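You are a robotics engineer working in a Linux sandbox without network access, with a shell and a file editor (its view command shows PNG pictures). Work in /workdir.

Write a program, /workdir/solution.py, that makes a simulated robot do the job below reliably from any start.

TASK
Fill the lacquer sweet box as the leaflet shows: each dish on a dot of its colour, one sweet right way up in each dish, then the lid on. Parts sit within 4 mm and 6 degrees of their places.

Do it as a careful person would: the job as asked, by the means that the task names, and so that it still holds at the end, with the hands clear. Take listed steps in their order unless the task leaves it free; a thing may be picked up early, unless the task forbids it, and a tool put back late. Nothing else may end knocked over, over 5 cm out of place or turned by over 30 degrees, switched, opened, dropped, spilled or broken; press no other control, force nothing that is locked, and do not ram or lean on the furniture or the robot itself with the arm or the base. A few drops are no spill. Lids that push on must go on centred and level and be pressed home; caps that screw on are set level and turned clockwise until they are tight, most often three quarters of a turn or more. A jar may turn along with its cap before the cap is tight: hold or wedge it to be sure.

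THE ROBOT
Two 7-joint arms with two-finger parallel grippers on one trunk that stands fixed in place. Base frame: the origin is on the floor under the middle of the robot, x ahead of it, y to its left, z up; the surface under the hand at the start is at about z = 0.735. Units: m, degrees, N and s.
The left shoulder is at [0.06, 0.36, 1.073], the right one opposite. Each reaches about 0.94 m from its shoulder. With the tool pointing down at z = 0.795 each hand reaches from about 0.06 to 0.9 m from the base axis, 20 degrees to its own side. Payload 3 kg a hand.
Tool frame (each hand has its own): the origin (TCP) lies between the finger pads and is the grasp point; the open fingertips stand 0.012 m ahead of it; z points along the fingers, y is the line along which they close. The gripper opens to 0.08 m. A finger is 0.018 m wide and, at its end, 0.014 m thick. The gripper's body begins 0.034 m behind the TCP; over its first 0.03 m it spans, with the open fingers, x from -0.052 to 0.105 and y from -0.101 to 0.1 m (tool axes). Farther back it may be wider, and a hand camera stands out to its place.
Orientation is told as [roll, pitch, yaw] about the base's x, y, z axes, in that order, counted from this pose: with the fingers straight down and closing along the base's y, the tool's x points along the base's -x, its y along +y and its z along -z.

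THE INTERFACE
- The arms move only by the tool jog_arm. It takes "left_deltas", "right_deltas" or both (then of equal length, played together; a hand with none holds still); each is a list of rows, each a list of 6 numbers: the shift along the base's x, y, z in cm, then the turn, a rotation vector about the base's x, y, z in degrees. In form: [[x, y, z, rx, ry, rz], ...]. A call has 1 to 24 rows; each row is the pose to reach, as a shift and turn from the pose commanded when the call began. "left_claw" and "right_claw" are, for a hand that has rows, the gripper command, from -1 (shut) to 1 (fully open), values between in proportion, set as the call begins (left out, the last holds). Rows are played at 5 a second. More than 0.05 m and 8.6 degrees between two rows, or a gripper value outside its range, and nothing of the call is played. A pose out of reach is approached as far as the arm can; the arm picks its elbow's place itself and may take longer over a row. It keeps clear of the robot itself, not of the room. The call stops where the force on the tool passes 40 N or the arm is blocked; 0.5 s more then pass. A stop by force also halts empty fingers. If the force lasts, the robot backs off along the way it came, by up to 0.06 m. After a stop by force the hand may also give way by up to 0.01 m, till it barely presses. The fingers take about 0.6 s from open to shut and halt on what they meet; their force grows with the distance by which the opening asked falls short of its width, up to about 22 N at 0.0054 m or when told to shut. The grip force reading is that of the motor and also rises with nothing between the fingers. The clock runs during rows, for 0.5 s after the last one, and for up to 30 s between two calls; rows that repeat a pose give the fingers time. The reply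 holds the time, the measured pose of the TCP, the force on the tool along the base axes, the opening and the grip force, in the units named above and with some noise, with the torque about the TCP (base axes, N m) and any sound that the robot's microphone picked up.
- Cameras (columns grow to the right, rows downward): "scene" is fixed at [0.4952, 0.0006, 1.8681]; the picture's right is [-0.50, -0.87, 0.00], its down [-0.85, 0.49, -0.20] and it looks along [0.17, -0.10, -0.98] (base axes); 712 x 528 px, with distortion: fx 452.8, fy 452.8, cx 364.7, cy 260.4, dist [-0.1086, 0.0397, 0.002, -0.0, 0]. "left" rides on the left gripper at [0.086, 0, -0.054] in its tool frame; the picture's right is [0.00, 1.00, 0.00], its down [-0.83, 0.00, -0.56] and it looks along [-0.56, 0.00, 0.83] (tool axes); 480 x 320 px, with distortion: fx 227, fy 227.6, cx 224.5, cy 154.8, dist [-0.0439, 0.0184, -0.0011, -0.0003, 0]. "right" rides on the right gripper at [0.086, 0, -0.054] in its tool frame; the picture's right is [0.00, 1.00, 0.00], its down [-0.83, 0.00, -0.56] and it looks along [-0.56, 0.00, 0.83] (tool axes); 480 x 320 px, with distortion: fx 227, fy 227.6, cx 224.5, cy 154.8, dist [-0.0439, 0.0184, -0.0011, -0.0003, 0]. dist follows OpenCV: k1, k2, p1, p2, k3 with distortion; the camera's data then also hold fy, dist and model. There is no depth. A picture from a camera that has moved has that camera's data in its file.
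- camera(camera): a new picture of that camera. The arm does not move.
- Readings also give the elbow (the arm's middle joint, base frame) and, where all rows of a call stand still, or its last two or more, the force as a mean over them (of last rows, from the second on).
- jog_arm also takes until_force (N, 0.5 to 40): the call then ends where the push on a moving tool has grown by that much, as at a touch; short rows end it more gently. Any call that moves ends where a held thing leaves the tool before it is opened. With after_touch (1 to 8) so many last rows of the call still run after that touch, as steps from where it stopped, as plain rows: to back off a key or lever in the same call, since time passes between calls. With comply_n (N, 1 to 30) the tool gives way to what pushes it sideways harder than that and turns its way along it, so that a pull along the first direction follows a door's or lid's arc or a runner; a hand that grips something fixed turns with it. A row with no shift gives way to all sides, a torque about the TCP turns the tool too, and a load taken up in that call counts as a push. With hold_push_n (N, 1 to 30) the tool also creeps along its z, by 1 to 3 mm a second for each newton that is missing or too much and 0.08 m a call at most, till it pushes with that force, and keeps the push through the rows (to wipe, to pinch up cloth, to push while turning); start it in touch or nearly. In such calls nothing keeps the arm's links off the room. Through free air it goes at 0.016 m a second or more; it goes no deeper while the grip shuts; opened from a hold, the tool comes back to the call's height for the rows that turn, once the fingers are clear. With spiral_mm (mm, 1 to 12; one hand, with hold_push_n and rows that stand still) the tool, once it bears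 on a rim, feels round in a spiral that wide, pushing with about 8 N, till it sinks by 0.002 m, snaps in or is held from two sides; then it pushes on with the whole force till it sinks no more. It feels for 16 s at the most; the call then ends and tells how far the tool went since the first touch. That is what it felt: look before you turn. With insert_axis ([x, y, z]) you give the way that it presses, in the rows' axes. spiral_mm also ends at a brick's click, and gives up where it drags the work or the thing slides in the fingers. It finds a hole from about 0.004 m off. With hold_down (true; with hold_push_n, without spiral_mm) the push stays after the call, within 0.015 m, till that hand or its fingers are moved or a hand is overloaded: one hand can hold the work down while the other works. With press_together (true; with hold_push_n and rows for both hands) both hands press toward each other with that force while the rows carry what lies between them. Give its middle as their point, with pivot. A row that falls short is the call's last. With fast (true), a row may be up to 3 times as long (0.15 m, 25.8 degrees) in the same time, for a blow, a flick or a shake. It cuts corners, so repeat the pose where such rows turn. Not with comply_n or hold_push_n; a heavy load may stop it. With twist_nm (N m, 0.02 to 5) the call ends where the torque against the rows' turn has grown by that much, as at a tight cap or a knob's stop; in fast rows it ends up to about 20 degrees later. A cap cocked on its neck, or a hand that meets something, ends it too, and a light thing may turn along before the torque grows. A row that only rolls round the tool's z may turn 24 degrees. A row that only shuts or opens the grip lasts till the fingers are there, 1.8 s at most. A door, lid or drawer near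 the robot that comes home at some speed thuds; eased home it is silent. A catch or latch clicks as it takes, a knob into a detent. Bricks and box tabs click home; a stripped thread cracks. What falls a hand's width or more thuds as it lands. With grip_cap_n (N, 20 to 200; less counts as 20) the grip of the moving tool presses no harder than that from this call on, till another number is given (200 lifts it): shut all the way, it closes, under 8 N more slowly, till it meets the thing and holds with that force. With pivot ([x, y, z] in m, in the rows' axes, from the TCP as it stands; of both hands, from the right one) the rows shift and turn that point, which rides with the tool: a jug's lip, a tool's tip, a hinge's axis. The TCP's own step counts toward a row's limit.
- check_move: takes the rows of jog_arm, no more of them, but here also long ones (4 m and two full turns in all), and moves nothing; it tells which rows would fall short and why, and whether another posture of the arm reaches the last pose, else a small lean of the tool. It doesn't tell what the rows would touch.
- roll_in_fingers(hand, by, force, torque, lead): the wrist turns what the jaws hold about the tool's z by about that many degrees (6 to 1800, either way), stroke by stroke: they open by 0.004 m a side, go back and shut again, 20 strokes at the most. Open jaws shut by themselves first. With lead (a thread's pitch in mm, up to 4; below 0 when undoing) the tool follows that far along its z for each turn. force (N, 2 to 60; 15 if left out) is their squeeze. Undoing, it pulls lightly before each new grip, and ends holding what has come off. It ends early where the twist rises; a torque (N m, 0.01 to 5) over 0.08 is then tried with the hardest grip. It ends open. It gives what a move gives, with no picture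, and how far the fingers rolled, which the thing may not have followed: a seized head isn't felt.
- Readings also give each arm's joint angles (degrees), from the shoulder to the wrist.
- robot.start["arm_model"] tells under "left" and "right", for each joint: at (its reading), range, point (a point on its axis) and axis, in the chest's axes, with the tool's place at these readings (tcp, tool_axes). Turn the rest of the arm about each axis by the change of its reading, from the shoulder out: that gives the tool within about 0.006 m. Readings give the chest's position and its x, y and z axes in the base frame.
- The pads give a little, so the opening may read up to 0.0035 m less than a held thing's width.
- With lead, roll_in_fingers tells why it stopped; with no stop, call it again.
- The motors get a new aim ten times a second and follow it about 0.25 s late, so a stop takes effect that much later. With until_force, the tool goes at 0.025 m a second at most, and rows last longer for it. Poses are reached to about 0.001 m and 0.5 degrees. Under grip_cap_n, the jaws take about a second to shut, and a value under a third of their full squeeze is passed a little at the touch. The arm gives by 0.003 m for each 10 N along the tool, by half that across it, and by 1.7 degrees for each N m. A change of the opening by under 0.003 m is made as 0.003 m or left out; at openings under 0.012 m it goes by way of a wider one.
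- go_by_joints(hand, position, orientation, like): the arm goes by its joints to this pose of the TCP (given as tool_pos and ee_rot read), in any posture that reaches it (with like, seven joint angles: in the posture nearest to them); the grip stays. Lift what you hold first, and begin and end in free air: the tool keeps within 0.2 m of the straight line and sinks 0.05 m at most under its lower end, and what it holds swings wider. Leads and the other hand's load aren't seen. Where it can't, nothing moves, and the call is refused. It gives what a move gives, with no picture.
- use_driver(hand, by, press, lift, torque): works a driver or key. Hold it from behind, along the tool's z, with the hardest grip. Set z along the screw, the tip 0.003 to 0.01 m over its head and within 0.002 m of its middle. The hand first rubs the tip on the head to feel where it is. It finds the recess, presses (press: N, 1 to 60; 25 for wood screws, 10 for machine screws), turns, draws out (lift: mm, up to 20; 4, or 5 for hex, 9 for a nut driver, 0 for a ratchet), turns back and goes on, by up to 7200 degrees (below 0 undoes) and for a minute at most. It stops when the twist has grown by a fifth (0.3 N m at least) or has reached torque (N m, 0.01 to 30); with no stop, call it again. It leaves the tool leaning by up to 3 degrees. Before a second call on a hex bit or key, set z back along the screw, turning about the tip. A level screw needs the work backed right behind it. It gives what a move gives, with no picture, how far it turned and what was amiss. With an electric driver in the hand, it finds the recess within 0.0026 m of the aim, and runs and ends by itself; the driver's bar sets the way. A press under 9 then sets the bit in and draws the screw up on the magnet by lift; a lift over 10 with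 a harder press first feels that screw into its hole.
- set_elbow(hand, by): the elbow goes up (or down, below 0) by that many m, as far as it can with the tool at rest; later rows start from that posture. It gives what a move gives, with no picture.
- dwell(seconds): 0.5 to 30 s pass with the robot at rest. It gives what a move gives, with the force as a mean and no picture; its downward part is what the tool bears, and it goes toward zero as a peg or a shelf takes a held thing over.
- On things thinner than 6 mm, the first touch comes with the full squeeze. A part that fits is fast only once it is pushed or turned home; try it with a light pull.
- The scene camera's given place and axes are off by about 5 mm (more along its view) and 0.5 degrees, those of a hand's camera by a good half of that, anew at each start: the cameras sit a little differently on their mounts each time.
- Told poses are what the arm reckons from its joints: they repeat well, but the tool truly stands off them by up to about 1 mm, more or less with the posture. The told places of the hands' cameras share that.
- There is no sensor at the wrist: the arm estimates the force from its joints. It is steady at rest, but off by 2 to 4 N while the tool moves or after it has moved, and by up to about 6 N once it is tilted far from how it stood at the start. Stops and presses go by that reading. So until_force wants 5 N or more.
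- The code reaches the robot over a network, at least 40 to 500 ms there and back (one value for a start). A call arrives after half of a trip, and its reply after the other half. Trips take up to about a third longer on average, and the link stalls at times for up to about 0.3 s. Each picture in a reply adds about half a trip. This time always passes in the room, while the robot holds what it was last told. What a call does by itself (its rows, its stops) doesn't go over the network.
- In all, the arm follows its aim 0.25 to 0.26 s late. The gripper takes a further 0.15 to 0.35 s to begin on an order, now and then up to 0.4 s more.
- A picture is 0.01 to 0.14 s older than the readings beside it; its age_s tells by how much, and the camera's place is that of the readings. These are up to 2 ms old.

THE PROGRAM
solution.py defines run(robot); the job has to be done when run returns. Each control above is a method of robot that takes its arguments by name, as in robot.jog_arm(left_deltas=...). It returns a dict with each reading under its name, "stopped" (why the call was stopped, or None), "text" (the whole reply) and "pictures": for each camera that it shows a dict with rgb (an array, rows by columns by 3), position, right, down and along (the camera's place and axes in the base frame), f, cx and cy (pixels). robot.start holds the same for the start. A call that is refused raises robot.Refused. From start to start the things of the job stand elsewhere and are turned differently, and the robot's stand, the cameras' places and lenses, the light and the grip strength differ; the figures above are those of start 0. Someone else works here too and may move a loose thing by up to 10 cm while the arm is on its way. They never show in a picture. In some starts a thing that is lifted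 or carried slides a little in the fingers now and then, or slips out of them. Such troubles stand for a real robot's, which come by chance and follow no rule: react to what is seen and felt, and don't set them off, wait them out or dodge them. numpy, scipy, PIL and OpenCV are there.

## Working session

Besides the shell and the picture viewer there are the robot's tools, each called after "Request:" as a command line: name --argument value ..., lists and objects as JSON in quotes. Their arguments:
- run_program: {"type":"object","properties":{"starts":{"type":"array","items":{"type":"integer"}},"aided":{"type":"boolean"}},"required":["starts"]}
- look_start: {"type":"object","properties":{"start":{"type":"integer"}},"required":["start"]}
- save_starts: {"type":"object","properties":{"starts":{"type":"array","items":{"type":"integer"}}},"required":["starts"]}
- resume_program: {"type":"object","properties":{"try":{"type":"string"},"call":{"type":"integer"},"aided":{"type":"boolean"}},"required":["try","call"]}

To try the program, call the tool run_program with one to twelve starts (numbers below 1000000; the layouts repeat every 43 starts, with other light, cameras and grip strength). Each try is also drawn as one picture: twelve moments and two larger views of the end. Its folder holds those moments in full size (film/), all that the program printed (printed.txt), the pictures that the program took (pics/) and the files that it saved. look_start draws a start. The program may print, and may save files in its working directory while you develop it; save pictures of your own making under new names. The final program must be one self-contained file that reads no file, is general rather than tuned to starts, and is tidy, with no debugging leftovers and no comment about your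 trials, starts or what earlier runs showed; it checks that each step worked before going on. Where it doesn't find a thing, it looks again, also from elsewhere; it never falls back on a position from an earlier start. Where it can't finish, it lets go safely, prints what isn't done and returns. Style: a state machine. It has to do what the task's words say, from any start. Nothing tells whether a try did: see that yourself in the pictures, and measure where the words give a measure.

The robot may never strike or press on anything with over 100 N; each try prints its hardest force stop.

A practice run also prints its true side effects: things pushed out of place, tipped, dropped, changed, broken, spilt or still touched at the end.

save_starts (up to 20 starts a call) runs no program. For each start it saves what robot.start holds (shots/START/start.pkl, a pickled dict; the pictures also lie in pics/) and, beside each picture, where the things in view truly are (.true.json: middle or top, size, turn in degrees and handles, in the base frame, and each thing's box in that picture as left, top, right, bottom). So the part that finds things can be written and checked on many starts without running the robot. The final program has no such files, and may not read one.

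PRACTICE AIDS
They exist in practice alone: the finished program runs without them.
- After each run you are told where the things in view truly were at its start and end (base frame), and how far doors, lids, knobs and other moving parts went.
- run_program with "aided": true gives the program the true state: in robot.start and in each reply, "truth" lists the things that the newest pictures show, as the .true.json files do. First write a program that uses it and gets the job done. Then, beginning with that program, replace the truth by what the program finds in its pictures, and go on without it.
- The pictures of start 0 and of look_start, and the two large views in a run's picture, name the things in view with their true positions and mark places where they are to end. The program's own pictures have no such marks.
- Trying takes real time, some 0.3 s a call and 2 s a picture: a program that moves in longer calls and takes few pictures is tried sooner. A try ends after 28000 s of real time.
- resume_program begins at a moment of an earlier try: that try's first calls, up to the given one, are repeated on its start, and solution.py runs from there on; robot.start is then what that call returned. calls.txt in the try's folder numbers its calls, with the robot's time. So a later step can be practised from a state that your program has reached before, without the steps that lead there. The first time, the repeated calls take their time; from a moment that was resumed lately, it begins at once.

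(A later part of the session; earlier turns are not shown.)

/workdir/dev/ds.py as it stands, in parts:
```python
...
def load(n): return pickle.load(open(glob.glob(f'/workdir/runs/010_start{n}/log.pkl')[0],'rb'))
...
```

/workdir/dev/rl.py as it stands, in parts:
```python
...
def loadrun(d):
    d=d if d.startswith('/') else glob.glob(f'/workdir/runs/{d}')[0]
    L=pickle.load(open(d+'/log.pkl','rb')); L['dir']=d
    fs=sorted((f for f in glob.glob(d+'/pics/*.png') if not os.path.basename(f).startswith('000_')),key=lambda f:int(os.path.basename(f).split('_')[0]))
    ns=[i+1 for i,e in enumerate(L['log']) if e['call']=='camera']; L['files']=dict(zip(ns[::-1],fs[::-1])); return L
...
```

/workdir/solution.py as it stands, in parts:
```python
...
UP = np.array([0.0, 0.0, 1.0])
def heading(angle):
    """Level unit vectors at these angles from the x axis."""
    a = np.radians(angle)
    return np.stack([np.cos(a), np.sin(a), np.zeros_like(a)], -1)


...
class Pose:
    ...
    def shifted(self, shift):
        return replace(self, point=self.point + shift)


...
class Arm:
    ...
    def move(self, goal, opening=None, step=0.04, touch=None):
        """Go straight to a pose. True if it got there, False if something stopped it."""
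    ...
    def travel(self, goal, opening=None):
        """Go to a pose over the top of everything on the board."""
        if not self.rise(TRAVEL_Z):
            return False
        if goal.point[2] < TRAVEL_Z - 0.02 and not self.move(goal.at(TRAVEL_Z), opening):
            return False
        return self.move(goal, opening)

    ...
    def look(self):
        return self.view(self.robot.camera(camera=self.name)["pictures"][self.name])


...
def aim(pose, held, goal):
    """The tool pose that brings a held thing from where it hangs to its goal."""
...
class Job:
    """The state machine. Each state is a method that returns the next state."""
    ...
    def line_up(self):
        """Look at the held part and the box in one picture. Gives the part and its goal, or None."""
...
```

Request:
run_program --starts '[1,4,17,25]' --aided true

```text
start 1: the program ran to its end; ended at 888 s after 499 calls; force stops 0; side effects: none; picture: runs/013_start1/film.png
truly, at the start (base frame, m): pink fan dish middle [0.756, 0.242, 0.761], turned -90.0 degrees; mooncake middle [0.522, -0.324, 0.759], turned -90.0 degrees; green fan dish middle [0.756, 0.054, 0.761], turned -12.0 degrees; white pastry middle [0.456, -0.273, 0.754], turned 85.0 degrees; pink fan dish middle [0.651, 0.1, 0.761], turned -90.0 degrees; mooncake middle [0.531, -0.591, 0.755], turned -178.0 degrees; green fan dish middle [0.651, 0.242, 0.761], turned -90.0 degrees; white pastry middle [0.483, -0.108, 0.759], turned 132.0 degrees; pink fan dish middle [0.552, 0.3, 0.761], turned -114.0 degrees; mooncake middle [0.459, -0.183, 0.755], turned 113.0 degrees; green fan dish middle [0.553, 0.121, 0.761], turned -87.0 degrees; white pastry middle [0.451, -0.442, 0.753], turned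 -104.0 degrees; yellow six-sided dish middle [0.518, -0.025, 0.761], turned -90.0 degrees; dried persimmon middle [0.522, -0.251, 0.757], turned -90.0 degrees; lacquer lid middle [0.692, -0.435, 0.768], turned -90.0 degrees; sweet box board middle [0.64, -0.13, 0.741], turned -90.0 degrees
truly, at the end (base frame, m): green fan dish middle [0.762, -0.13, 0.767], turned 91.0 degrees; lacquer lid middle [0.698, -0.131, 0.803], turned -90.0 degrees; nine-dot tile middle [0.398, 0.56, 0.74], turned 0.0 degrees; seven-dot tile middle [0.428, 0.56, 0.74], turned 0.0 degrees; eight-dot tile middle [0.367, 0.56, 0.74], turned 0.0 degrees; six-dot tile middle [0.458, 0.56, 0.74], turned -1.0 degrees; five-dot tile middle [0.489, 0.56, 0.74], turned 0.0 degrees; one-bamboo tile middle [0.52, 0.56, 0.74], turned 0.0 degrees; four-dot tile middle [0.55, 0.56, 0.74], turned -1.0 degrees; four-bamboo tile middle [0.58, 0.56, 0.74], turned -1.0 degrees; three-dot tile middle [0.611, 0.56, 0.74], turned 1.0 degrees; nine-dot tile middle [0.26, 0.667, 0.74], turned -90.0 degrees; nine-bamboo tile middle [0.642, 0.56, 0.74], turned 0.0 degrees; one-dot tile middle [0.672, 0.56, 0.74], turned 1.0 degrees; six-dot tile middle [0.703, 0.56, 0.74], turned 1.0 degrees; two-bamboo tile middle [0.59, 0.731, 0.732], turned 7.0 degrees
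calls 499 clock 887.5 cpu 30 375:the pastry part lies otherwise than thought; 378:the pastry part lies otherwise than thought; 382:the pastry part lies otherwise than thought; 385:the pastry part lies otherwise than thought; 389:the pastry part lies otherwise than thought; 392:the pastry part lies otherwise than thought; 396:the pastry part lies otherwise than thought; 399:the pastry part lies otherwise than thought; 403:the pastry part lies otherwise than thought; 406:the pastry part lies otherwise than thought; 410:the pastry part lies otherwise than thought; 413:the pastry part lies otherwise than thought; 417:the past []

start 4: the program ran to its end; ended at 159 s after 109 calls; force stops 0; side effects: sb dish7 is still touched; picture: runs/013_start4/film.png
truly, at the start (base frame, m): pink fan dish middle [0.856, 0.142, 0.761], turned -90.0 degrees; mooncake middle [0.64, -0.434, 0.759], turned -117.0 degrees; green fan dish middle [0.856, 0.0, 0.761], turned -90.0 degrees; white pastry middle [0.622, -0.205, 0.759], turned -90.0 degrees; pink fan dish middle [0.751, 0.0, 0.761], turned -90.0 degrees; mooncake middle [0.628, -0.611, 0.759], turned -15.0 degrees; green fan dish middle [0.751, 0.142, 0.761], turned -90.0 degrees; white pastry middle [0.623, -0.51, 0.759], turned -45.0 degrees; pink fan dish middle [0.633, 0.142, 0.761], turned -157.0 degrees; mooncake middle [0.579, -0.281, 0.759], turned -145.0 degrees; green fan dish middle [0.646, 0.0, 0.761], turned -90.0 degrees; white pastry middle [0.554, -0.605, 0.753], turned -114.0 degrees; yellow six-sided dish middle [0.618, -0.125, 0.761], turned -90.0 degrees; dried persimmon middle [0.648, -0.362, 0.757], turned 179.0 degrees; lacquer lid middle [0.792, -0.535, 0.768], turned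 -90.0 degrees; sweet box board middle [0.74, -0.23, 0.741], turned -90.0 degrees
truly, at the end (base frame, m): pink fan dish middle [0.856, 0.142, 0.761], turned -90.0 degrees; mooncake middle [0.64, -0.434, 0.759], turned -117.0 degrees; green fan dish middle [0.856, 0.0, 0.761], turned -90.0 degrees; white pastry middle [0.622, -0.205, 0.759], turned -90.0 degrees; pink fan dish middle [0.751, 0.0, 0.761], turned -90.0 degrees; mooncake middle [0.628, -0.611, 0.759], turned -15.0 degrees; green fan dish middle [0.751, 0.142, 0.761], turned -90.0 degrees; white pastry middle [0.623, -0.51, 0.759], turned -45.0 degrees; pink fan dish middle [0.633, 0.142, 0.761], turned -157.0 degrees; mooncake middle [0.579, -0.281, 0.759], turned -145.0 degrees; green fan dish middle [0.646, 0.0, 0.761], turned -90.0 degrees; white pastry middle [0.554, -0.605, 0.753], turned -114.0 degrees; yellow six-sided dish middle [0.4, -0.49, 0.969], turned 180.0 degrees; dried persimmon middle [0.648, -0.362, 0.757], turned 179.0 degrees; lacquer lid middle [0.792, -0.535, 0.768], turned -90.0 degrees; nine-dot tile middle [0.498, 0.46, 0.74], turned 0.0 degrees
calls 109 clock 159.2 cpu 14 106:the dish does not go down ['not done: 1 x yellow', 'not done: 3 x pink', 'not done: 3 x green', 'not done: 3 x mooncake', 'not done: 3 x pastry', 'not done: 1 x persimmon', 'not done: 1 x lid']

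start 17: the program ran to its end; ended at 478 s after 290 calls; force stops 0; side effects: none; picture: runs/013_start17/film.png
truly, at the start (base frame, m): pink fan dish middle [0.756, 0.092, 0.761], turned -90.0 degrees; mooncake middle [0.522, -0.474, 0.759], turned -90.0 degrees; green fan dish middle [0.756, -0.05, 0.761], turned -90.0 degrees; white pastry middle [0.461, -0.06, 0.755], turned -97.0 degrees; pink fan dish middle [0.651, -0.05, 0.761], turned -90.0 degrees; mooncake middle [0.544, -0.775, 0.747], turned -4.0 degrees; green fan dish middle [0.651, 0.092, 0.761], turned -90.0 degrees; white pastry middle [0.534, -0.314, 0.759], turned -128.0 degrees; pink fan dish middle [0.546, 0.092, 0.761], turned -90.0 degrees; mooncake middle [0.483, -0.405, 0.759], turned 160.0 degrees; green fan dish middle [0.546, -0.05, 0.761], turned -90.0 degrees; white pastry middle [0.522, -0.62, 0.759], turned -90.0 degrees; yellow six-sided dish middle [0.5, -0.173, 0.761], turned 159.0 degrees; dried persimmon middle [0.454, -0.479, 0.751], turned -130.0 degrees; lacquer lid middle [0.692, -0.585, 0.768], turned -90.0 degrees; sweet box board middle [0.64, -0.28, 0.741], turned -90.0 degrees
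truly, at the end (base frame, m): pink fan dish middle [0.729, -0.337, 0.767], turned 30.0 degrees; mooncake middle [0.628, -0.281, 0.769], turned -106.0 degrees; green fan dish middle [0.762, -0.28, 0.767], turned 90.0 degrees; white pastry middle [0.46, -0.06, 0.755], turned -97.0 degrees; pink fan dish middle [0.729, -0.224, 0.767], turned 150.0 degrees; mooncake middle [0.733, -0.341, 0.769], turned 41.0 degrees; green fan dish middle [0.665, -0.225, 0.767], turned -150.0 degrees; white pastry middle [0.664, -0.34, 0.769], turned -128.0 degrees; pink fan dish middle [0.633, -0.281, 0.767], turned -90.0 degrees; mooncake middle [0.731, -0.222, 0.769], turned 160.0 degrees; green fan dish middle [0.666, -0.336, 0.767], turned -30.0 degrees; white pastry middle [0.521, -0.62, 0.759], turned -90.0 degrees; yellow six-sided dish middle [0.697, -0.281, 0.767], turned 151.0 degrees; dried persimmon middle [0.454, -0.479, 0.751], turned -130.0 degrees; lacquer lid middle [0.692, -0.585, 0.768], turned -90.0 degrees; nine-dot tile middle [0.398, 0.41, 0.74], turned 0.0 degrees
calls 290 clock 477.7 cpu 23 287:the pastry part is not in the fingers ['not done: 2 x pastry', 'not done: 1 x persimmon', 'not done: 1 x lid']

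start 25: the program ran to its end; ended at 474 s after 269 calls; force stops 0; side effects: sb dish2 is still touched; picture: runs/013_start25/film.png
truly, at the start (base frame, m): pink fan dish middle [0.756, 0.142, 0.761], turned -90.0 degrees; mooncake middle [0.5, -0.432, 0.759], turned -56.0 degrees; green fan dish middle [0.756, 0.0, 0.761], turned -90.0 degrees; white pastry middle [0.522, -0.205, 0.759], turned -90.0 degrees; pink fan dish middle [0.651, 0.0, 0.761], turned -90.0 degrees; mooncake middle [0.559, -0.561, 0.759], turned -90.0 degrees; green fan dish middle [0.651, 0.142, 0.761], turned -90.0 degrees; white pastry middle [0.456, -0.528, 0.754], turned 7.0 degrees; pink fan dish middle [0.548, 0.198, 0.761], turned -76.0 degrees; mooncake middle [0.522, -0.278, 0.759], turned -90.0 degrees; green fan dish middle [0.546, 0.0, 0.761], turned -90.0 degrees; white pastry middle [0.474, -0.723, 0.747], turned 89.0 degrees; yellow six-sided dish middle [0.518, -0.125, 0.761], turned -90.0 degrees; dried persimmon middle [0.522, -0.351, 0.757], turned -90.0 degrees; lacquer lid middle [0.709, -0.558, 0.768], turned 88.0 degrees; sweet box board middle [0.64, -0.23, 0.741], turned -90.0 degrees
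truly, at the end (base frame, m): pink fan dish middle [0.736, -0.287, 0.767], turned 30.0 degrees; mooncake middle [0.5, -0.432, 0.759], turned -56.0 degrees; green fan dish middle [0.4, -0.49, 0.965], turned -180.0 degrees; white pastry middle [0.522, -0.205, 0.759], turned -90.0 degrees; pink fan dish middle [0.638, -0.231, 0.767], turned -90.0 degrees; mooncake middle [0.559, -0.561, 0.759], turned -90.0 degrees; green fan dish middle [0.671, -0.175, 0.767], turned -150.0 degrees; white pastry middle [0.455, -0.528, 0.754], turned 7.0 degrees; pink fan dish middle [0.736, -0.174, 0.767], turned 150.0 degrees; mooncake middle [0.522, -0.278, 0.759], turned -90.0 degrees; green fan dish middle [0.671, -0.287, 0.767], turned -30.0 degrees; white pastry middle [0.474, -0.723, 0.747], turned 89.0 degrees; yellow six-sided dish middle [0.704, -0.231, 0.767], turned -91.0 degrees; dried persimmon middle [0.522, -0.351, 0.757], turned -90.0 degrees; lacquer lid middle [0.709, -0.558, 0.768], turned 88.0 degrees; four-bamboo tile middle [0.58, 0.46, 0.74], turned -1.0 degrees
calls 269 clock 473.4 cpu 17 266:the dish does not go down ['not done: 1 x green', 'not done: 3 x mooncake', 'not done: 3 x pastry', 'not done: 1 x persimmon', 'not done: 1 x lid']
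```

```bash
cd /workdir; for s in 1 4 17 25; do echo "--- $s"; grep -h -E "^PRE|INSERT| off " runs/013_start$s/out.txt | cut -c1-120 | awk '/^PRE/{p=$0;next}{print $0 "   " p; p=""}'; done
```

```text
--- 1
INSERT yellow 0 (0, 0, 0) [0.2 0.1 6. ] 0.0 rim 1.0   PRE [0.5 0.3 9.2] 0.0
INSERT yellow 0 (0, 0, 0) [0.5 0.5 6.6] -0.1 rim 0.94   PRE [0.2 0.1 8.5] -0.1
INSERT yellow 0 (0.0007, 0, 0) [0.9 0.3 6.9] -0.0 rim 1.0   PRE [0.4 0.1 8.7] 0.1
INSERT yellow 0 (0, 0.0008, 0) [0.6 1.8 6.8] -0.2 rim 1.0   PRE [-0.   0.   8.7] -0.2
INSERT yellow 0 (0, -0.0008, 0) [ 0.9 -0.7  6.7] -0.2 rim 0.97   PRE [ 0.4 -0.4  8.5] -0.1
INSERT yellow 0 (-0.0007, 0, 0) [-0.4 -0.1  0.9] -0.0 rim 0.89   PRE [ 0.2 -0.3  8.9] -0.0
yellow 0 off [ 0.  -0.8  2.4] 0.5 0.96   
INSERT pink 4 (0, 0, 0) [0.2 0.5 1.4] -0.1 rim 0.98   PRE [-0.3 -0.6  9.1] -0.0
pink 4 off [0.5 0.6 1.7] 2.7 0.92   
INSERT pink 2 (0, 0, 0) [-0.9  0.3  1.2] 0.0 rim 0.95   PRE [ 0.2 -0.   9. ] 0.1
pink 2 off [-0.6 -0.1  0.4] 1.2 0.97   
INSERT pink 6 (0, 0, 0) [0.1 0.1 0.5] 0.4 rim 0.81   PRE [ 0.1 -0.   9.3] -0.1
pink 6 off [-0.8 -1.2  1.9] 0.9 0.88   
INSERT green 3 (0, 0, 0) [ 0.  -0.5  1.2] -0.1 rim 0.92   PRE [-0.1  0.2  8.5] 0.4
green 3 off [-0.2  0.8  2.8] 6.3 0.67   
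INSERT green 5 (0, 0, 0) [-0.5  0.2  2.3] -0.1 rim 0.98   PRE [ 0.3 -0.1  8.8] -0.1
green 5 off [ -2.3 -10.2  20.9] 18.7 0.84   
INSERT green 1 (0, 0, 0) [0.5 0.  0.9] -0.0 rim 0.67   PRE [-0.6  0.3  9.5] 0.1
green 1 off [-15.2  -5.   21.5] 1.4 0.74   
mooncake 2 off [1.1 0.9 0. ] 0.0 0.75   
mooncake 6 off [ 0.5 -2.5 -0. ] 0.0 0.65   
mooncake 4 off [-1.8 -1.3  0. ] 0.0 0.58   
pastry 5 off [1.9 2.6 0. ] 0.0 0.84   
pastry 1 off [ 2.7 -0.5  0. ] 0.0 0.79   
pastry 3 off [-0.5  1.9 -0. ] 0.0 0.8   
persimmon 0 off [1.2 1.1 0. ] 0.0 0.67   
lid 0 off [ 0.1 -0.2  1.2] 0.1 0.81   
--- 4
INSERT yellow 0 (0, 0, 0) [0.3 0.6 6.1] 0.2 rim 0.74   PRE [0.4 0.3 9. ] 0.2
INSERT yellow 0 (0, 0, 0) [0.6 0.4 6.2] 0.0 rim 0.79   PRE [0.5 0.1 9.7] 0.1
INSERT yellow 0 (0.0007, 0, 0) [0.4 0.1 6.3] 0.0 rim 0.87   PRE [-0.3 -0.1  9.2] 0.0
INSERT yellow 0 (0, 0.0008, 0) [0.5 1.7 6.6] -0.3 rim 0.76   PRE [-0.  -0.1  9. ] 0.1
INSERT yellow 0 (0, -0.0008, 0) [ 0.4 -0.7  6.2] -0.1 rim 0.73   PRE [-0.1 -0.4  8.7] -0.1
INSERT yellow 0 (-0.0007, 0, 0) [-0.3 -0.4  6. ] 0.2 rim 0.73   PRE [0.9 0.4 9.5] 0.2
INSERT yellow 0 (0.0005, 0, 0.8) [0.9 0.3 6.3] 0.5 rim 0.84   PRE [0.7 0.3 9.5] 0.2
INSERT yellow 0 (0.0005, 0, -0.8) [0.6 1.5 6.6] -0.6 rim 0.74   PRE [0.8 0.2 9.4] 0.1
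INSERT yellow 0 (0.0008, 0.0014, 0) [1.3 2.6 6.2] 0.0 rim 0.7   PRE [-0.5  0.5  8.3] 0.0
INSERT yellow 0 (0.0008, -0.0014, 0) [ 0.9 -0.9  6.4] -0.2 rim 0.84   PRE [-0.2  0.5  8.9] -0.2
--- 17
INSERT yellow 0 (0, 0, 0) [-0.1  0.2  6.9] 0.2 rim 0.86   PRE [0.3 0.2 8.9] 0.2
INSERT yellow 0 (0, 0, 0) [-0.  -0.   1.2] -0.3 rim 0.95   PRE [-0.3  0.2  8.9] -0.3
yellow 0 off [-0.4 -1.1  3.4] 1.3 0.96   
INSERT pink 4 (0, 0, 0) [-0.3  0.2  2. ] 0.1 rim 0.92   PRE [-0.2 -0.2  9.8] -0.3
pink 4 off [-0.2 -0.   1.6] 1.9 0.97   
INSERT pink 2 (0, 0, 0) [ 0.2 -0.3  2.2] 0.2 rim 0.88   PRE [-0.5 -0.3  9. ] 0.2
pink 2 off [-0.4  1.   2. ] 0.8 0.92   
INSERT pink 6 (0, 0, 0) [ 0.4 -0.   1.6] 0.1 rim 0.85   PRE [0.  0.3 9. ] 0.1
pink 6 off [-1.3 -1.2  2.9] 1.2 0.72   
INSERT green 3 (0, 0, 0) [0.2 0.2 1.5] -0.0 rim 0.96   PRE [-0.5 -0.4  8.7] 0.1
green 3 off [-1.9  1.5  7.8] 10.4 0.54   
INSERT green 5 (0, 0, 0) [ 0.2 -0.5  2. ] 0.2 rim 0.84   PRE [-0.4 -0.   8.8] -0.2
green 5 off [ -2.  -11.4  22.8] 19.2 0.62   
INSERT green 1 (0, 0, 0) [0.5 0.3 3.7] -0.2 rim 0.45   PRE [-0.5 -0.9  8.9] -0.1
INSERT green 1 (0, 0, 0) [-0.1 -0.2  1.7] 0.0 rim 0.63   PRE [-0.4  0.1  8.9] 0.1
green 1 off [-0.5 -0.2 -0.4] 1.5 0.91   
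mooncake 2 off [-0.1 -0.9  0. ] 0.0 0.54   
mooncake 4 off [-1.7 -0.8  0. ] 0.0 0.6   
mooncake 6 off [ 2.  -2.6 -0. ] 0.0 0.85   
pastry 5 off [ 0.4 -0.8  0. ] 0.0 0.82   
--- 25
INSERT yellow 0 (0, 0, 0) [-0.6 -0.2  6.3] 0.2 rim 0.88   PRE [0.4 0.2 9.1] -0.2
INSERT yellow 0 (0, 0, 0) [ 1.  -0.1  6.5] -0.1 rim 0.91   PRE [-0.3  0.4  9. ] 0.0
INSERT yellow 0 (0.0007, 0, 0) [1.4 0.5 6.5] 0.3 rim 0.88   PRE [ 0.6 -0.   8.4] -0.2
INSERT yellow 0 (0, 0.0008, 0) [-0.5  0.5  1.1] 0.1 rim 0.91   PRE [ 0.  -0.1  9.3] 0.1
yellow 0 off [-0.  -0.7  2.2] 1.0 0.92   
INSERT pink 4 (0, 0, 0) [ 0.  -0.   0.6] 0.0 rim 0.96   PRE [-0.4 -0.2  9.8] 0.0
pink 4 off [0.4 0.  2. ] 1.4 0.85   
INSERT pink 2 (0, 0, 0) [ 0.1 -0.2  0.7] 0.3 rim 0.92   PRE [-0.4  0.1  8.8] -0.2
pink 2 off [-0.4  0.3  1.2] 0.6 0.86   
INSERT pink 6 (0, 0, 0) [ 0.5 -0.4  1.3] -0.2 rim 0.88   PRE [-0.2  0.3  9. ] 0.2
pink 6 off [-1.1 -1.3  3. ] 1.0 0.84   
INSERT green 3 (0, 0, 0) [0.5 0.2 6.7] 0.1 rim 0.97   PRE [0.4 0.3 9.3] -0.3
INSERT green 3 (0, 0, 0) [ 0.3 -0.6  0.9] -0.2 rim 0.9   PRE [ 0.  -0.3  8.9] -0.2
green 3 off [-0.6  3.3 13. ] 6.3 0.57   
INSERT green 5 (0, 0, 0) [-0.6  0.4  7.1] 0.3 rim 0.97   PRE [-0.6  0.7  8.8] 0.3
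INSERT green 5 (0, 0, 0) [-0.3 -0.   1.4] 0.1 rim 0.8   PRE [-0.4  0.2 10. ] -0.1
green 5 off [ -0.8 -13.1  32.3] 18.2 0.58   
INSERT green 1 (0, 0, 0) [0.2 0.4 3. ] 0.1 rim 0.47   PRE [-0.   0.5  9.2] 0.1
INSERT green 1 (0, 0, 0) [ 0.4 -0.1  4.3] 0.0 rim 0.47   PRE [-0.4 -0.1 10.1] -0.1
INSERT green 1 (0.0007, 0, 0) [ 1.1  0.4 16.5] -0.3 rim 0.43   
INSERT green 1 (0, 0.0008, 0) [-0.7  0.3 17.1] -0.1 rim 0.47   
INSERT green 1 (0, -0.0008, 0) [ 0.1 -0.8 15. ] -0.1 rim 0.31   
INSERT green 1 (-0.0007, 0, 0) [-0.5 -0.1  7.4] 0.0 rim 0.35   PRE [-0.2 -0.5  9.2] 0.0
INSERT green 1 (0.0005, 0, 0.8) [ 0.8 -0.4 46.5] 0.9 rim 0.36   
INSERT green 1 (0.0005, 0, -0.8) [-0.1  0.4 45.1] -0.7 rim 0.37   
INSERT green 1 (0.0008, 0.0014, 0) [ 0.5  1.4 44. ] -0.5 rim 0.38   
INSERT green 1 (0.0008, -0.0014, 0) [ 1.9 -1.5 46.7] -0.1 rim 0.38   
```

View /workdir/runs/013_start1/film.png

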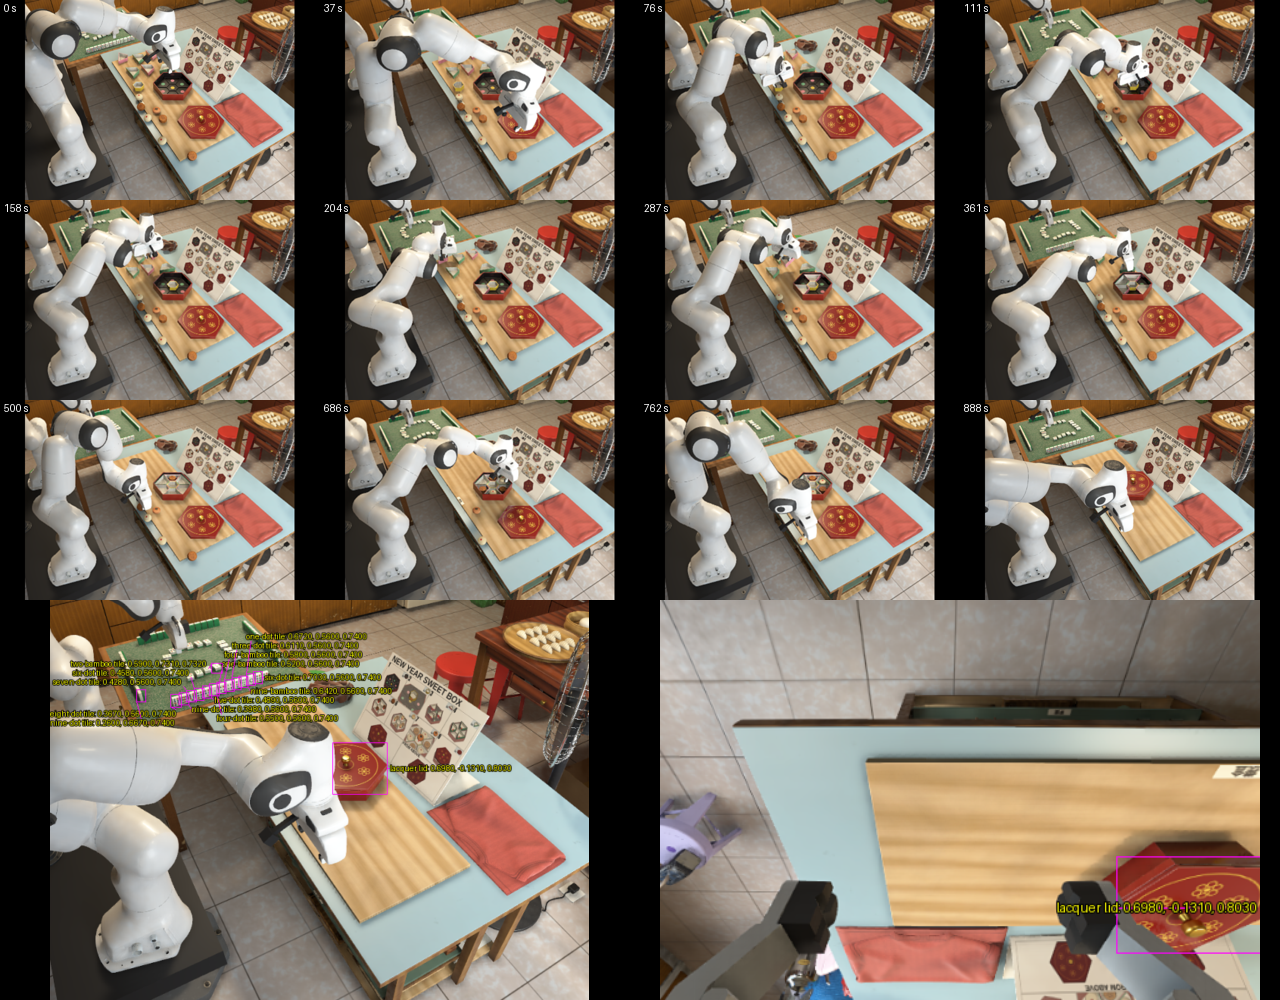

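```bash
cd /workdir && cat > dev/endcheck.py <<'EOF'
from rl import *
KIND={'pink fan dish':'pink','green fan dish':'green','yellow six-sided dish':'yellow','mooncake':'mooncake','white pastry':'pastry','dried persimmon':'persimmon','lacquer lid':'lid','lacquer sweet box':'box'}
for d in sorted(sum((glob.glob('/workdir/runs/'+a) for a in sys.argv[1:]),[])):
    L=loadrun(d); best=None
    for i,e in enumerate(L['log']):
        T=e.get('reply',{}).get('truth') if e['call']=='camera' else None
        if not T: continue
        b=[t for t in T if t['name']=='lacquer sweet box']
        if not b: continue
        b=b[0]; I=[t for t in T if t['name'] in KIND and KIND[t['name']] not in('box','lid') and np.hypot(*(np.array(t['centre'][:2])-b['centre'][:2]))<0.09 and t['centre'][2]<0.776]
        if best is None or len(I)>=len(best[2]): best=(i+1,b,I)
    if not best: continue
    n,b,I=best; out=[]
    for t in I:
        v=(np.array(t['centre'][:2])-b['centre'][:2])*1000; a=np.degrees(np.arctan2(v[1],v[0]))-(b['yaw']+90); k=round(a/60); r=np.hypot(*v); q=np.radians(a-60*k)
        out.append(f"{KIND[t['name']][:3]}({r*np.cos(q):.0f},{r*np.sin(q):.0f}"+(f",t{t['tilt']}" if t['tilt'] else '')+')')
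    print(os.path.basename(d),n,len(I),' '.join(sorted(out)))
EOF
python dev/endcheck.py '013_*'; ls start0 start0/pics; ls shots/0 shots/0/pics; python -c "
import json;d=json.load(open('/workdir/shots/0/pics/000_scene.true.json'));print(type(d), d.keys() if isinstance(d,dict) else d[:2])"
```

```text
013_start1 497 14 gre(64,-0) gre(65,1) gre(65,1) moo(68,0) moo(69,0) moo(69,1) pas(64,1) pas(70,-1) pas(71,0) per(0,0) pin(64,0) pin(65,1) pin(65,1) yel(1,0)
013_start17 278 11 gre(64,0) gre(64,1) gre(65,0) moo(67,-0) moo(69,1) moo(71,1) pas(68,1) pin(64,0) pin(64,1) pin(65,-1) yel(1,1)
013_start25 245 7 gre(64,0) gre(65,-2,t2) gre(65,1) pin(65,-1) pin(65,1) pin(66,0) yel(1,1)
013_start4 105 1 yel(2,1,t1)
start0:
pics

start0/pics:
000_left.json
000_left.png
000_right.json
000_right.png
000_scene.json
000_scene.png
shots/0:
pics
start.pkl

shots/0/pics:
000_left.json
000_left.png
000_left.true.json
000_right.json
000_right.png
000_right.true.json
000_scene.json
000_scene.png
000_scene.true.json
<class 'dict'> dict_keys(['time_s', 'things'])
```

View /workdir/start0/pics/000_right.png

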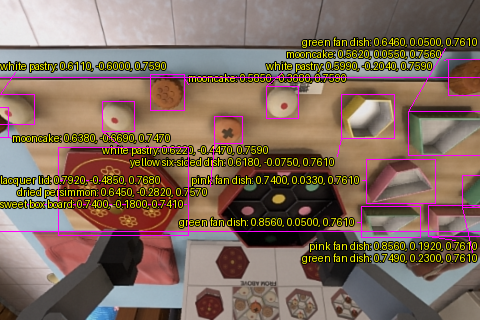

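```bash
cd /workdir && cat > dev/exp1.py <<'EOF'


def _seat(self):
    arm=self.right; seated=self.carry.place
    arm.travel(seated.shifted(0.053*UP))
    held,goal=self.line_up(); seated=aim(arm.pose,held,goal)
    arm.move(seated.shifted(0.048*UP)); arm.move(seated.shifted(0.025*UP),step=0.006); print('MID'); arm.look()
    arm.move(seated.shifted(0.016*UP),step=0.006); arm.move(seated.shifted(0.0095*UP),step=0.002); print('LOW'); arm.look()
    pts=[(0,0)]+[tuple(r*heading(a)[:2]) for r,n in((0.0005,6),(0.001,12),(0.0015,12)) for a in np.arange(n)*360/n]
    for i,(x,y) in enumerate(pts):
        p=seated.shifted([x,y,0])
        arm.move(p.shifted(0.012*UP),step=0.004); arm.move(p.shifted(0.009*UP),step=0.002); pre=arm.pose
        ok=arm.move(p.shifted(0.0035*UP),step=0.0012,touch=6); q=arm.pose
        print('GRID',i,*pre.point.round(5),round(pre.yaw,2),*q.point.round(5),round(q.yaw,2),round(1000*(q.point[2]-seated.point[2]),1),int(ok))
        if i%10==0 and i: arm.move(seated.shifted(0.0095*UP),step=0.004); print('LOW'); arm.look()
    return None
Job.seat_dish=_seat
_g=Arm.grip
def _grip(self,o):
    _g(self,o); print('GRIPPED'); self.look()
Arm.grip=_grip
_sv=Job.survey
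EOF
cat src/p[1-9].py dev/exp1.py dev/shim.py > solution.py
```

```text
(no output)
```

Request:
run_program --starts '[1,4,17,25,33,16]' --aided true

```text
start 1: the program ran to its end; ended at 257 s after 143 calls; force stops 0; side effects: sb dish7 is still touched; picture: runs/014_start1/film.png
truly, at the start (base frame, m): pink fan dish middle [0.756, 0.242, 0.761], turned -90.0 degrees; mooncake middle [0.522, -0.324, 0.759], turned -90.0 degrees; green fan dish middle [0.756, 0.054, 0.761], turned -12.0 degrees; white pastry middle [0.456, -0.273, 0.754], turned 85.0 degrees; pink fan dish middle [0.651, 0.1, 0.761], turned -90.0 degrees; mooncake middle [0.531, -0.591, 0.755], turned -178.0 degrees; green fan dish middle [0.651, 0.242, 0.761], turned -90.0 degrees; white pastry middle [0.483, -0.108, 0.759], turned 132.0 degrees; pink fan dish middle [0.552, 0.3, 0.761], turned -114.0 degrees; mooncake middle [0.459, -0.183, 0.755], turned 113.0 degrees; green fan dish middle [0.553, 0.121, 0.761], turned -87.0 degrees; white pastry middle [0.451, -0.442, 0.753], turned -104.0 degrees; yellow six-sided dish middle [0.518, -0.025, 0.761], turned -90.0 degrees; dried persimmon middle [0.522, -0.251, 0.757], turned -90.0 degrees; lacquer lid middle [0.692, -0.435, 0.768], turned -90.0 degrees; sweet box board middle [0.64, -0.13, 0.741], turned -90.0 degrees
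truly, at the end (base frame, m): pink fan dish middle [0.756, 0.242, 0.761], turned -90.0 degrees; mooncake middle [0.522, -0.324, 0.759], turned -90.0 degrees; green fan dish middle [0.756, 0.054, 0.761], turned -12.0 degrees; white pastry middle [0.456, -0.273, 0.754], turned 85.0 degrees; pink fan dish middle [0.651, 0.1, 0.761], turned -90.0 degrees; mooncake middle [0.531, -0.591, 0.755], turned -177.0 degrees; green fan dish middle [0.651, 0.242, 0.761], turned -90.0 degrees; white pastry middle [0.483, -0.108, 0.759], turned 132.0 degrees; pink fan dish middle [0.552, 0.3, 0.761], turned -114.0 degrees; mooncake middle [0.459, -0.183, 0.755], turned 113.0 degrees; green fan dish middle [0.553, 0.121, 0.761], turned -87.0 degrees; white pastry middle [0.451, -0.442, 0.753], turned -104.0 degrees; yellow six-sided dish middle [0.698, -0.132, 0.776], turned -90.0 degrees; dried persimmon middle [0.522, -0.251, 0.757], turned -90.0 degrees; lacquer lid middle [0.692, -0.435, 0.768], turned -90.0 degrees; lacquer sweet box middle [0.698, -0.13, 0.77], turned -90.0 degrees
calls 143 clock 256.0 cpu 16  []

start 4: the program ran to its end; ended at 208 s after 143 calls; force stops 0; side effects: sb dish7 is still touched; picture: runs/014_start4/film.png
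truly, at the start (base frame, m): pink fan dish middle [0.856, 0.142, 0.761], turned -90.0 degrees; mooncake middle [0.64, -0.434, 0.759], turned -117.0 degrees; green fan dish middle [0.856, 0.0, 0.761], turned -90.0 degrees; white pastry middle [0.622, -0.205, 0.759], turned -90.0 degrees; pink fan dish middle [0.751, 0.0, 0.761], turned -90.0 degrees; mooncake middle [0.628, -0.611, 0.759], turned -15.0 degrees; green fan dish middle [0.751, 0.142, 0.761], turned -90.0 degrees; white pastry middle [0.623, -0.51, 0.759], turned -45.0 degrees; pink fan dish middle [0.633, 0.142, 0.761], turned -157.0 degrees; mooncake middle [0.579, -0.281, 0.759], turned -145.0 degrees; green fan dish middle [0.646, 0.0, 0.761], turned -90.0 degrees; white pastry middle [0.554, -0.605, 0.753], turned -114.0 degrees; yellow six-sided dish middle [0.618, -0.125, 0.761], turned -90.0 degrees; dried persimmon middle [0.648, -0.362, 0.757], turned 179.0 degrees; lacquer lid middle [0.792, -0.535, 0.768], turned -90.0 degrees; sweet box board middle [0.74, -0.23, 0.741], turned -90.0 degrees
truly, at the end (base frame, m): pink fan dish middle [0.856, 0.142, 0.761], turned -90.0 degrees; mooncake middle [0.64, -0.434, 0.759], turned -117.0 degrees; green fan dish middle [0.856, 0.0, 0.761], turned -90.0 degrees; white pastry middle [0.622, -0.205, 0.759], turned -90.0 degrees; pink fan dish middle [0.751, 0.0, 0.761], turned -90.0 degrees; mooncake middle [0.628, -0.611, 0.759], turned -15.0 degrees; green fan dish middle [0.751, 0.142, 0.761], turned -90.0 degrees; white pastry middle [0.623, -0.51, 0.759], turned -45.0 degrees; pink fan dish middle [0.633, 0.142, 0.761], turned -157.0 degrees; mooncake middle [0.579, -0.281, 0.759], turned -145.0 degrees; green fan dish middle [0.646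, 0.0, 0.761], turned -90.0 degrees; white pastry middle [0.554, -0.605, 0.753], turned -114.0 degrees; yellow six-sided dish middle [0.798, -0.232, 0.776], turned -91.0 degrees; dried persimmon middle [0.648, -0.362, 0.757], turned 179.0 degrees; lacquer lid middle [0.792, -0.535, 0.768], turned -90.0 degrees; lacquer sweet box middle [0.797, -0.232, 0.77], turned -90.0 degrees
calls 143 clock 207.5 cpu 15  []

start 17: the program ran to its end; ended at 221 s after 143 calls; force stops 0; side effects: sb dish7 is still touched; picture: runs/014_start17/film.png
truly, at the start (base frame, m): pink fan dish middle [0.756, 0.092, 0.761], turned -90.0 degrees; mooncake middle [0.522, -0.474, 0.759], turned -90.0 degrees; green fan dish middle [0.756, -0.05, 0.761], turned -90.0 degrees; white pastry middle [0.461, -0.06, 0.755], turned -97.0 degrees; pink fan dish middle [0.651, -0.05, 0.761], turned -90.0 degrees; mooncake middle [0.544, -0.775, 0.747], turned -4.0 degrees; green fan dish middle [0.651, 0.092, 0.761], turned -90.0 degrees; white pastry middle [0.534, -0.314, 0.759], turned -128.0 degrees; pink fan dish middle [0.546, 0.092, 0.761], turned -90.0 degrees; mooncake middle [0.483, -0.405, 0.759], turned 160.0 degrees; green fan dish middle [0.546, -0.05, 0.761], turned -90.0 degrees; white pastry middle [0.522, -0.62, 0.759], turned -90.0 degrees; yellow six-sided dish middle [0.5, -0.173, 0.761], turned 159.0 degrees; dried persimmon middle [0.454, -0.479, 0.751], turned -130.0 degrees; lacquer lid middle [0.692, -0.585, 0.768], turned -90.0 degrees; sweet box board middle [0.64, -0.28, 0.741], turned -90.0 degrees
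truly, at the end (base frame, m): pink fan dish middle [0.756, 0.092, 0.761], turned -90.0 degrees; mooncake middle [0.522, -0.474, 0.759], turned -90.0 degrees; green fan dish middle [0.756, -0.05, 0.761], turned -90.0 degrees; white pastry middle [0.461, -0.06, 0.755], turned -97.0 degrees; pink fan dish middle [0.651, -0.05, 0.761], turned -90.0 degrees; mooncake middle [0.544, -0.775, 0.747], turned -4.0 degrees; green fan dish middle [0.651, 0.092, 0.761], turned -90.0 degrees; white pastry middle [0.534, -0.314, 0.759], turned -128.0 degrees; pink fan dish middle [0.546, 0.092, 0.761], turned -90.0 degrees; mooncake middle [0.483, -0.405, 0.759], turned 160.0 degrees; green fan dish middle [0.546, -0.05, 0.761], turned -90.0 degrees; white pastry middle [0.522, -0.62, 0.759], turned -90.0 degrees; yellow six-sided dish middle [0.697, -0.281, 0.776], turned 150.0 degrees; dried persimmon middle [0.454, -0.479, 0.751], turned -130.0 degrees; lacquer lid middle [0.692, -0.585, 0.768], turned -90.0 degrees; lacquer sweet box middle [0.697, -0.282, 0.77], turned -90.0 degrees
calls 143 clock 220.5 cpu 16  []

start 25: the program ran to its end; ended at 238 s after 143 calls; force stops 0; side effects: sb dish7 is still touched; picture: runs/014_start25/film.png
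truly, at the start (base frame, m): pink fan dish middle [0.756, 0.142, 0.761], turned -90.0 degrees; mooncake middle [0.5, -0.432, 0.759], turned -56.0 degrees; green fan dish middle [0.756, 0.0, 0.761], turned -90.0 degrees; white pastry middle [0.522, -0.205, 0.759], turned -90.0 degrees; pink fan dish middle [0.651, 0.0, 0.761], turned -90.0 degrees; mooncake middle [0.559, -0.561, 0.759], turned -90.0 degrees; green fan dish middle [0.651, 0.142, 0.761], turned -90.0 degrees; white pastry middle [0.456, -0.528, 0.754], turned 7.0 degrees; pink fan dish middle [0.548, 0.198, 0.761], turned -76.0 degrees; mooncake middle [0.522, -0.278, 0.759], turned -90.0 degrees; green fan dish middle [0.546, 0.0, 0.761], turned -90.0 degrees; white pastry middle [0.474, -0.723, 0.747], turned 89.0 degrees; yellow six-sided dish middle [0.518, -0.125, 0.761], turned -90.0 degrees; dried persimmon middle [0.522, -0.351, 0.757], turned -90.0 degrees; lacquer lid middle [0.709, -0.558, 0.768], turned 88.0 degrees; sweet box board middle [0.64, -0.23, 0.741], turned -90.0 degrees
truly, at the end (base frame, m): pink fan dish middle [0.756, 0.142, 0.761], turned -90.0 degrees; mooncake middle [0.5, -0.432, 0.759], turned -56.0 degrees; green fan dish middle [0.756, 0.0, 0.761], turned -90.0 degrees; white pastry middle [0.522, -0.205, 0.759], turned -90.0 degrees; pink fan dish middle [0.651, 0.0, 0.761], turned -90.0 degrees; mooncake middle [0.559, -0.561, 0.759], turned -90.0 degrees; green fan dish middle [0.651, 0.142, 0.761], turned -90.0 degrees; white pastry middle [0.456, -0.528, 0.754], turned 7.0 degrees; pink fan dish middle [0.548, 0.198, 0.761], turned -76.0 degrees; mooncake middle [0.522, -0.278, 0.759], turned -90.0 degrees; green fan dish middle [0.546, 0.0, 0.761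], turned -90.0 degrees; white pastry middle [0.474, -0.723, 0.747], turned 89.0 degrees; yellow six-sided dish middle [0.698, -0.231, 0.776], turned -91.0 degrees; dried persimmon middle [0.522, -0.351, 0.757], turned -90.0 degrees; lacquer lid middle [0.709, -0.558, 0.768], turned 88.0 degrees; lacquer sweet box middle [0.697, -0.231, 0.77], turned -90.0 degrees
calls 143 clock 237.8 cpu 14  []

start 33: the program ran to its end; ended at 246 s after 148 calls; force stops 0; side effects: sb dish7 is still touched; picture: runs/014_start33/film.png
truly, at the start (base frame, m): pink fan dish middle [0.756, 0.242, 0.761], turned -90.0 degrees; mooncake middle [0.453, -0.212, 0.753], turned 111.0 degrees; green fan dish middle [0.756, 0.1, 0.761], turned -90.0 degrees; white pastry middle [0.455, -0.146, 0.754], turned 98.0 degrees; pink fan dish middle [0.651, 0.1, 0.761], turned -90.0 degrees; mooncake middle [0.455, -0.509, 0.754], turned -58.0 degrees; green fan dish middle [0.651, 0.242, 0.761], turned -90.0 degrees; white pastry middle [0.544, -0.387, 0.759], turned -2.0 degrees; pink fan dish middle [0.546, 0.242, 0.761], turned -90.0 degrees; mooncake middle [0.505, -0.299, 0.759], turned 116.0 degrees; green fan dish middle [0.546, 0.1, 0.761], turned -90.0 degrees; white pastry middle [0.488, -0.61, 0.747], turned 31.0 degrees; yellow six-sided dish middle [0.488, -0.02, 0.761], turned -32.0 degrees; dried persimmon middle [0.46, -0.402, 0.753], turned -32.0 degrees; lacquer lid middle [0.692, -0.435, 0.768], turned -90.0 degrees; lacquer sweet box middle [0.698, -0.13, 0.77], turned -90.0 degrees
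truly, at the end (base frame, m): pink fan dish middle [0.756, 0.242, 0.761], turned -90.0 degrees; mooncake middle [0.452, -0.212, 0.753], turned 111.0 degrees; green fan dish middle [0.756, 0.1, 0.761], turned -90.0 degrees; white pastry middle [0.455, -0.146, 0.753], turned 98.0 degrees; pink fan dish middle [0.651, 0.1, 0.761], turned -90.0 degrees; mooncake middle [0.454, -0.509, 0.754], turned -58.0 degrees; green fan dish middle [0.651, 0.242, 0.761], turned -90.0 degrees; white pastry middle [0.544, -0.387, 0.759], turned -2.0 degrees; pink fan dish middle [0.546, 0.242, 0.761], turned -90.0 degrees; mooncake middle [0.505, -0.299, 0.759], turned 116.0 degrees; green fan dish middle [0.546, 0.1, 0.761], turned -90.0 degrees; white pastry middle [0.488, -0.61, 0.747], turned 31.0 degrees; yellow six-sided dish middle [0.699, -0.132, 0.776], turned -30.0 degrees; dried persimmon middle [0.46, -0.402, 0.753], turned -32.0 degrees; lacquer lid middle [0.692, -0.435, 0.768], turned -90.0 degrees; lacquer sweet box middle [0.698, -0.133, 0.77], turned -90.0 degrees
calls 148 clock 245.4 cpu 15 30:the yellow part lies otherwise than thought []

start 16: the program ran to its end; ended at 265 s after 143 calls; force stops 0; side effects: sb dish7 is still touched; picture: runs/014_start16/film.png
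truly, at the start (base frame, m): pink fan dish middle [0.756, 0.292, 0.761], turned -90.0 degrees; mooncake middle [0.481, -0.273, 0.759], turned -24.0 degrees; green fan dish middle [0.756, 0.15, 0.761], turned -90.0 degrees; white pastry middle [0.523, -0.194, 0.759], turned 56.0 degrees; pink fan dish middle [0.651, 0.15, 0.761], turned -90.0 degrees; mooncake middle [0.496, -0.543, 0.754], turned -145.0 degrees; green fan dish middle [0.651, 0.292, 0.761], turned -90.0 degrees; white pastry middle [0.522, -0.347, 0.759], turned -90.0 degrees; pink fan dish middle [0.546, 0.292, 0.761], turned -90.0 degrees; mooncake middle [0.463, 0.1, 0.757], turned -179.0 degrees; green fan dish middle [0.546, 0.15, 0.761], turned -90.0 degrees; white pastry middle [0.594, -0.564, 0.747], turned 163.0 degrees; yellow six-sided dish middle [0.518, 0.025, 0.761], turned -90.0 degrees; dried persimmon middle [0.461, -0.124, 0.753], turned -174.0 degrees; lacquer lid middle [0.692, -0.385, 0.768], turned -90.0 degrees; sweet box board middle [0.64, -0.08, 0.741], turned -90.0 degrees
truly, at the end (base frame, m): pink fan dish middle [0.756, 0.292, 0.761], turned -90.0 degrees; mooncake middle [0.481, -0.273, 0.759], turned -24.0 degrees; green fan dish middle [0.756, 0.15, 0.761], turned -90.0 degrees; white pastry middle [0.523, -0.194, 0.759], turned 56.0 degrees; pink fan dish middle [0.651, 0.15, 0.761], turned -90.0 degrees; mooncake middle [0.496, -0.543, 0.754], turned -145.0 degrees; green fan dish middle [0.651, 0.292, 0.761], turned -90.0 degrees; white pastry middle [0.522, -0.347, 0.759], turned -90.0 degrees; pink fan dish middle [0.546, 0.292, 0.761], turned -90.0 degrees; mooncake middle [0.463, 0.1, 0.757], turned -178.0 degrees; green fan dish middle [0.546,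 0.15, 0.761], turned -90.0 degrees; white pastry middle [0.594, -0.564, 0.747], turned 163.0 degrees; yellow six-sided dish middle [0.698, -0.081, 0.776], turned -91.0 degrees; dried persimmon middle [0.461, -0.124, 0.753], turned -173.0 degrees; lacquer lid middle [0.692, -0.385, 0.768], turned -90.0 degrees; lacquer sweet box middle [0.698, -0.082, 0.77], turned -90.0 degrees
calls 143 clock 263.9 cpu 15  []
```

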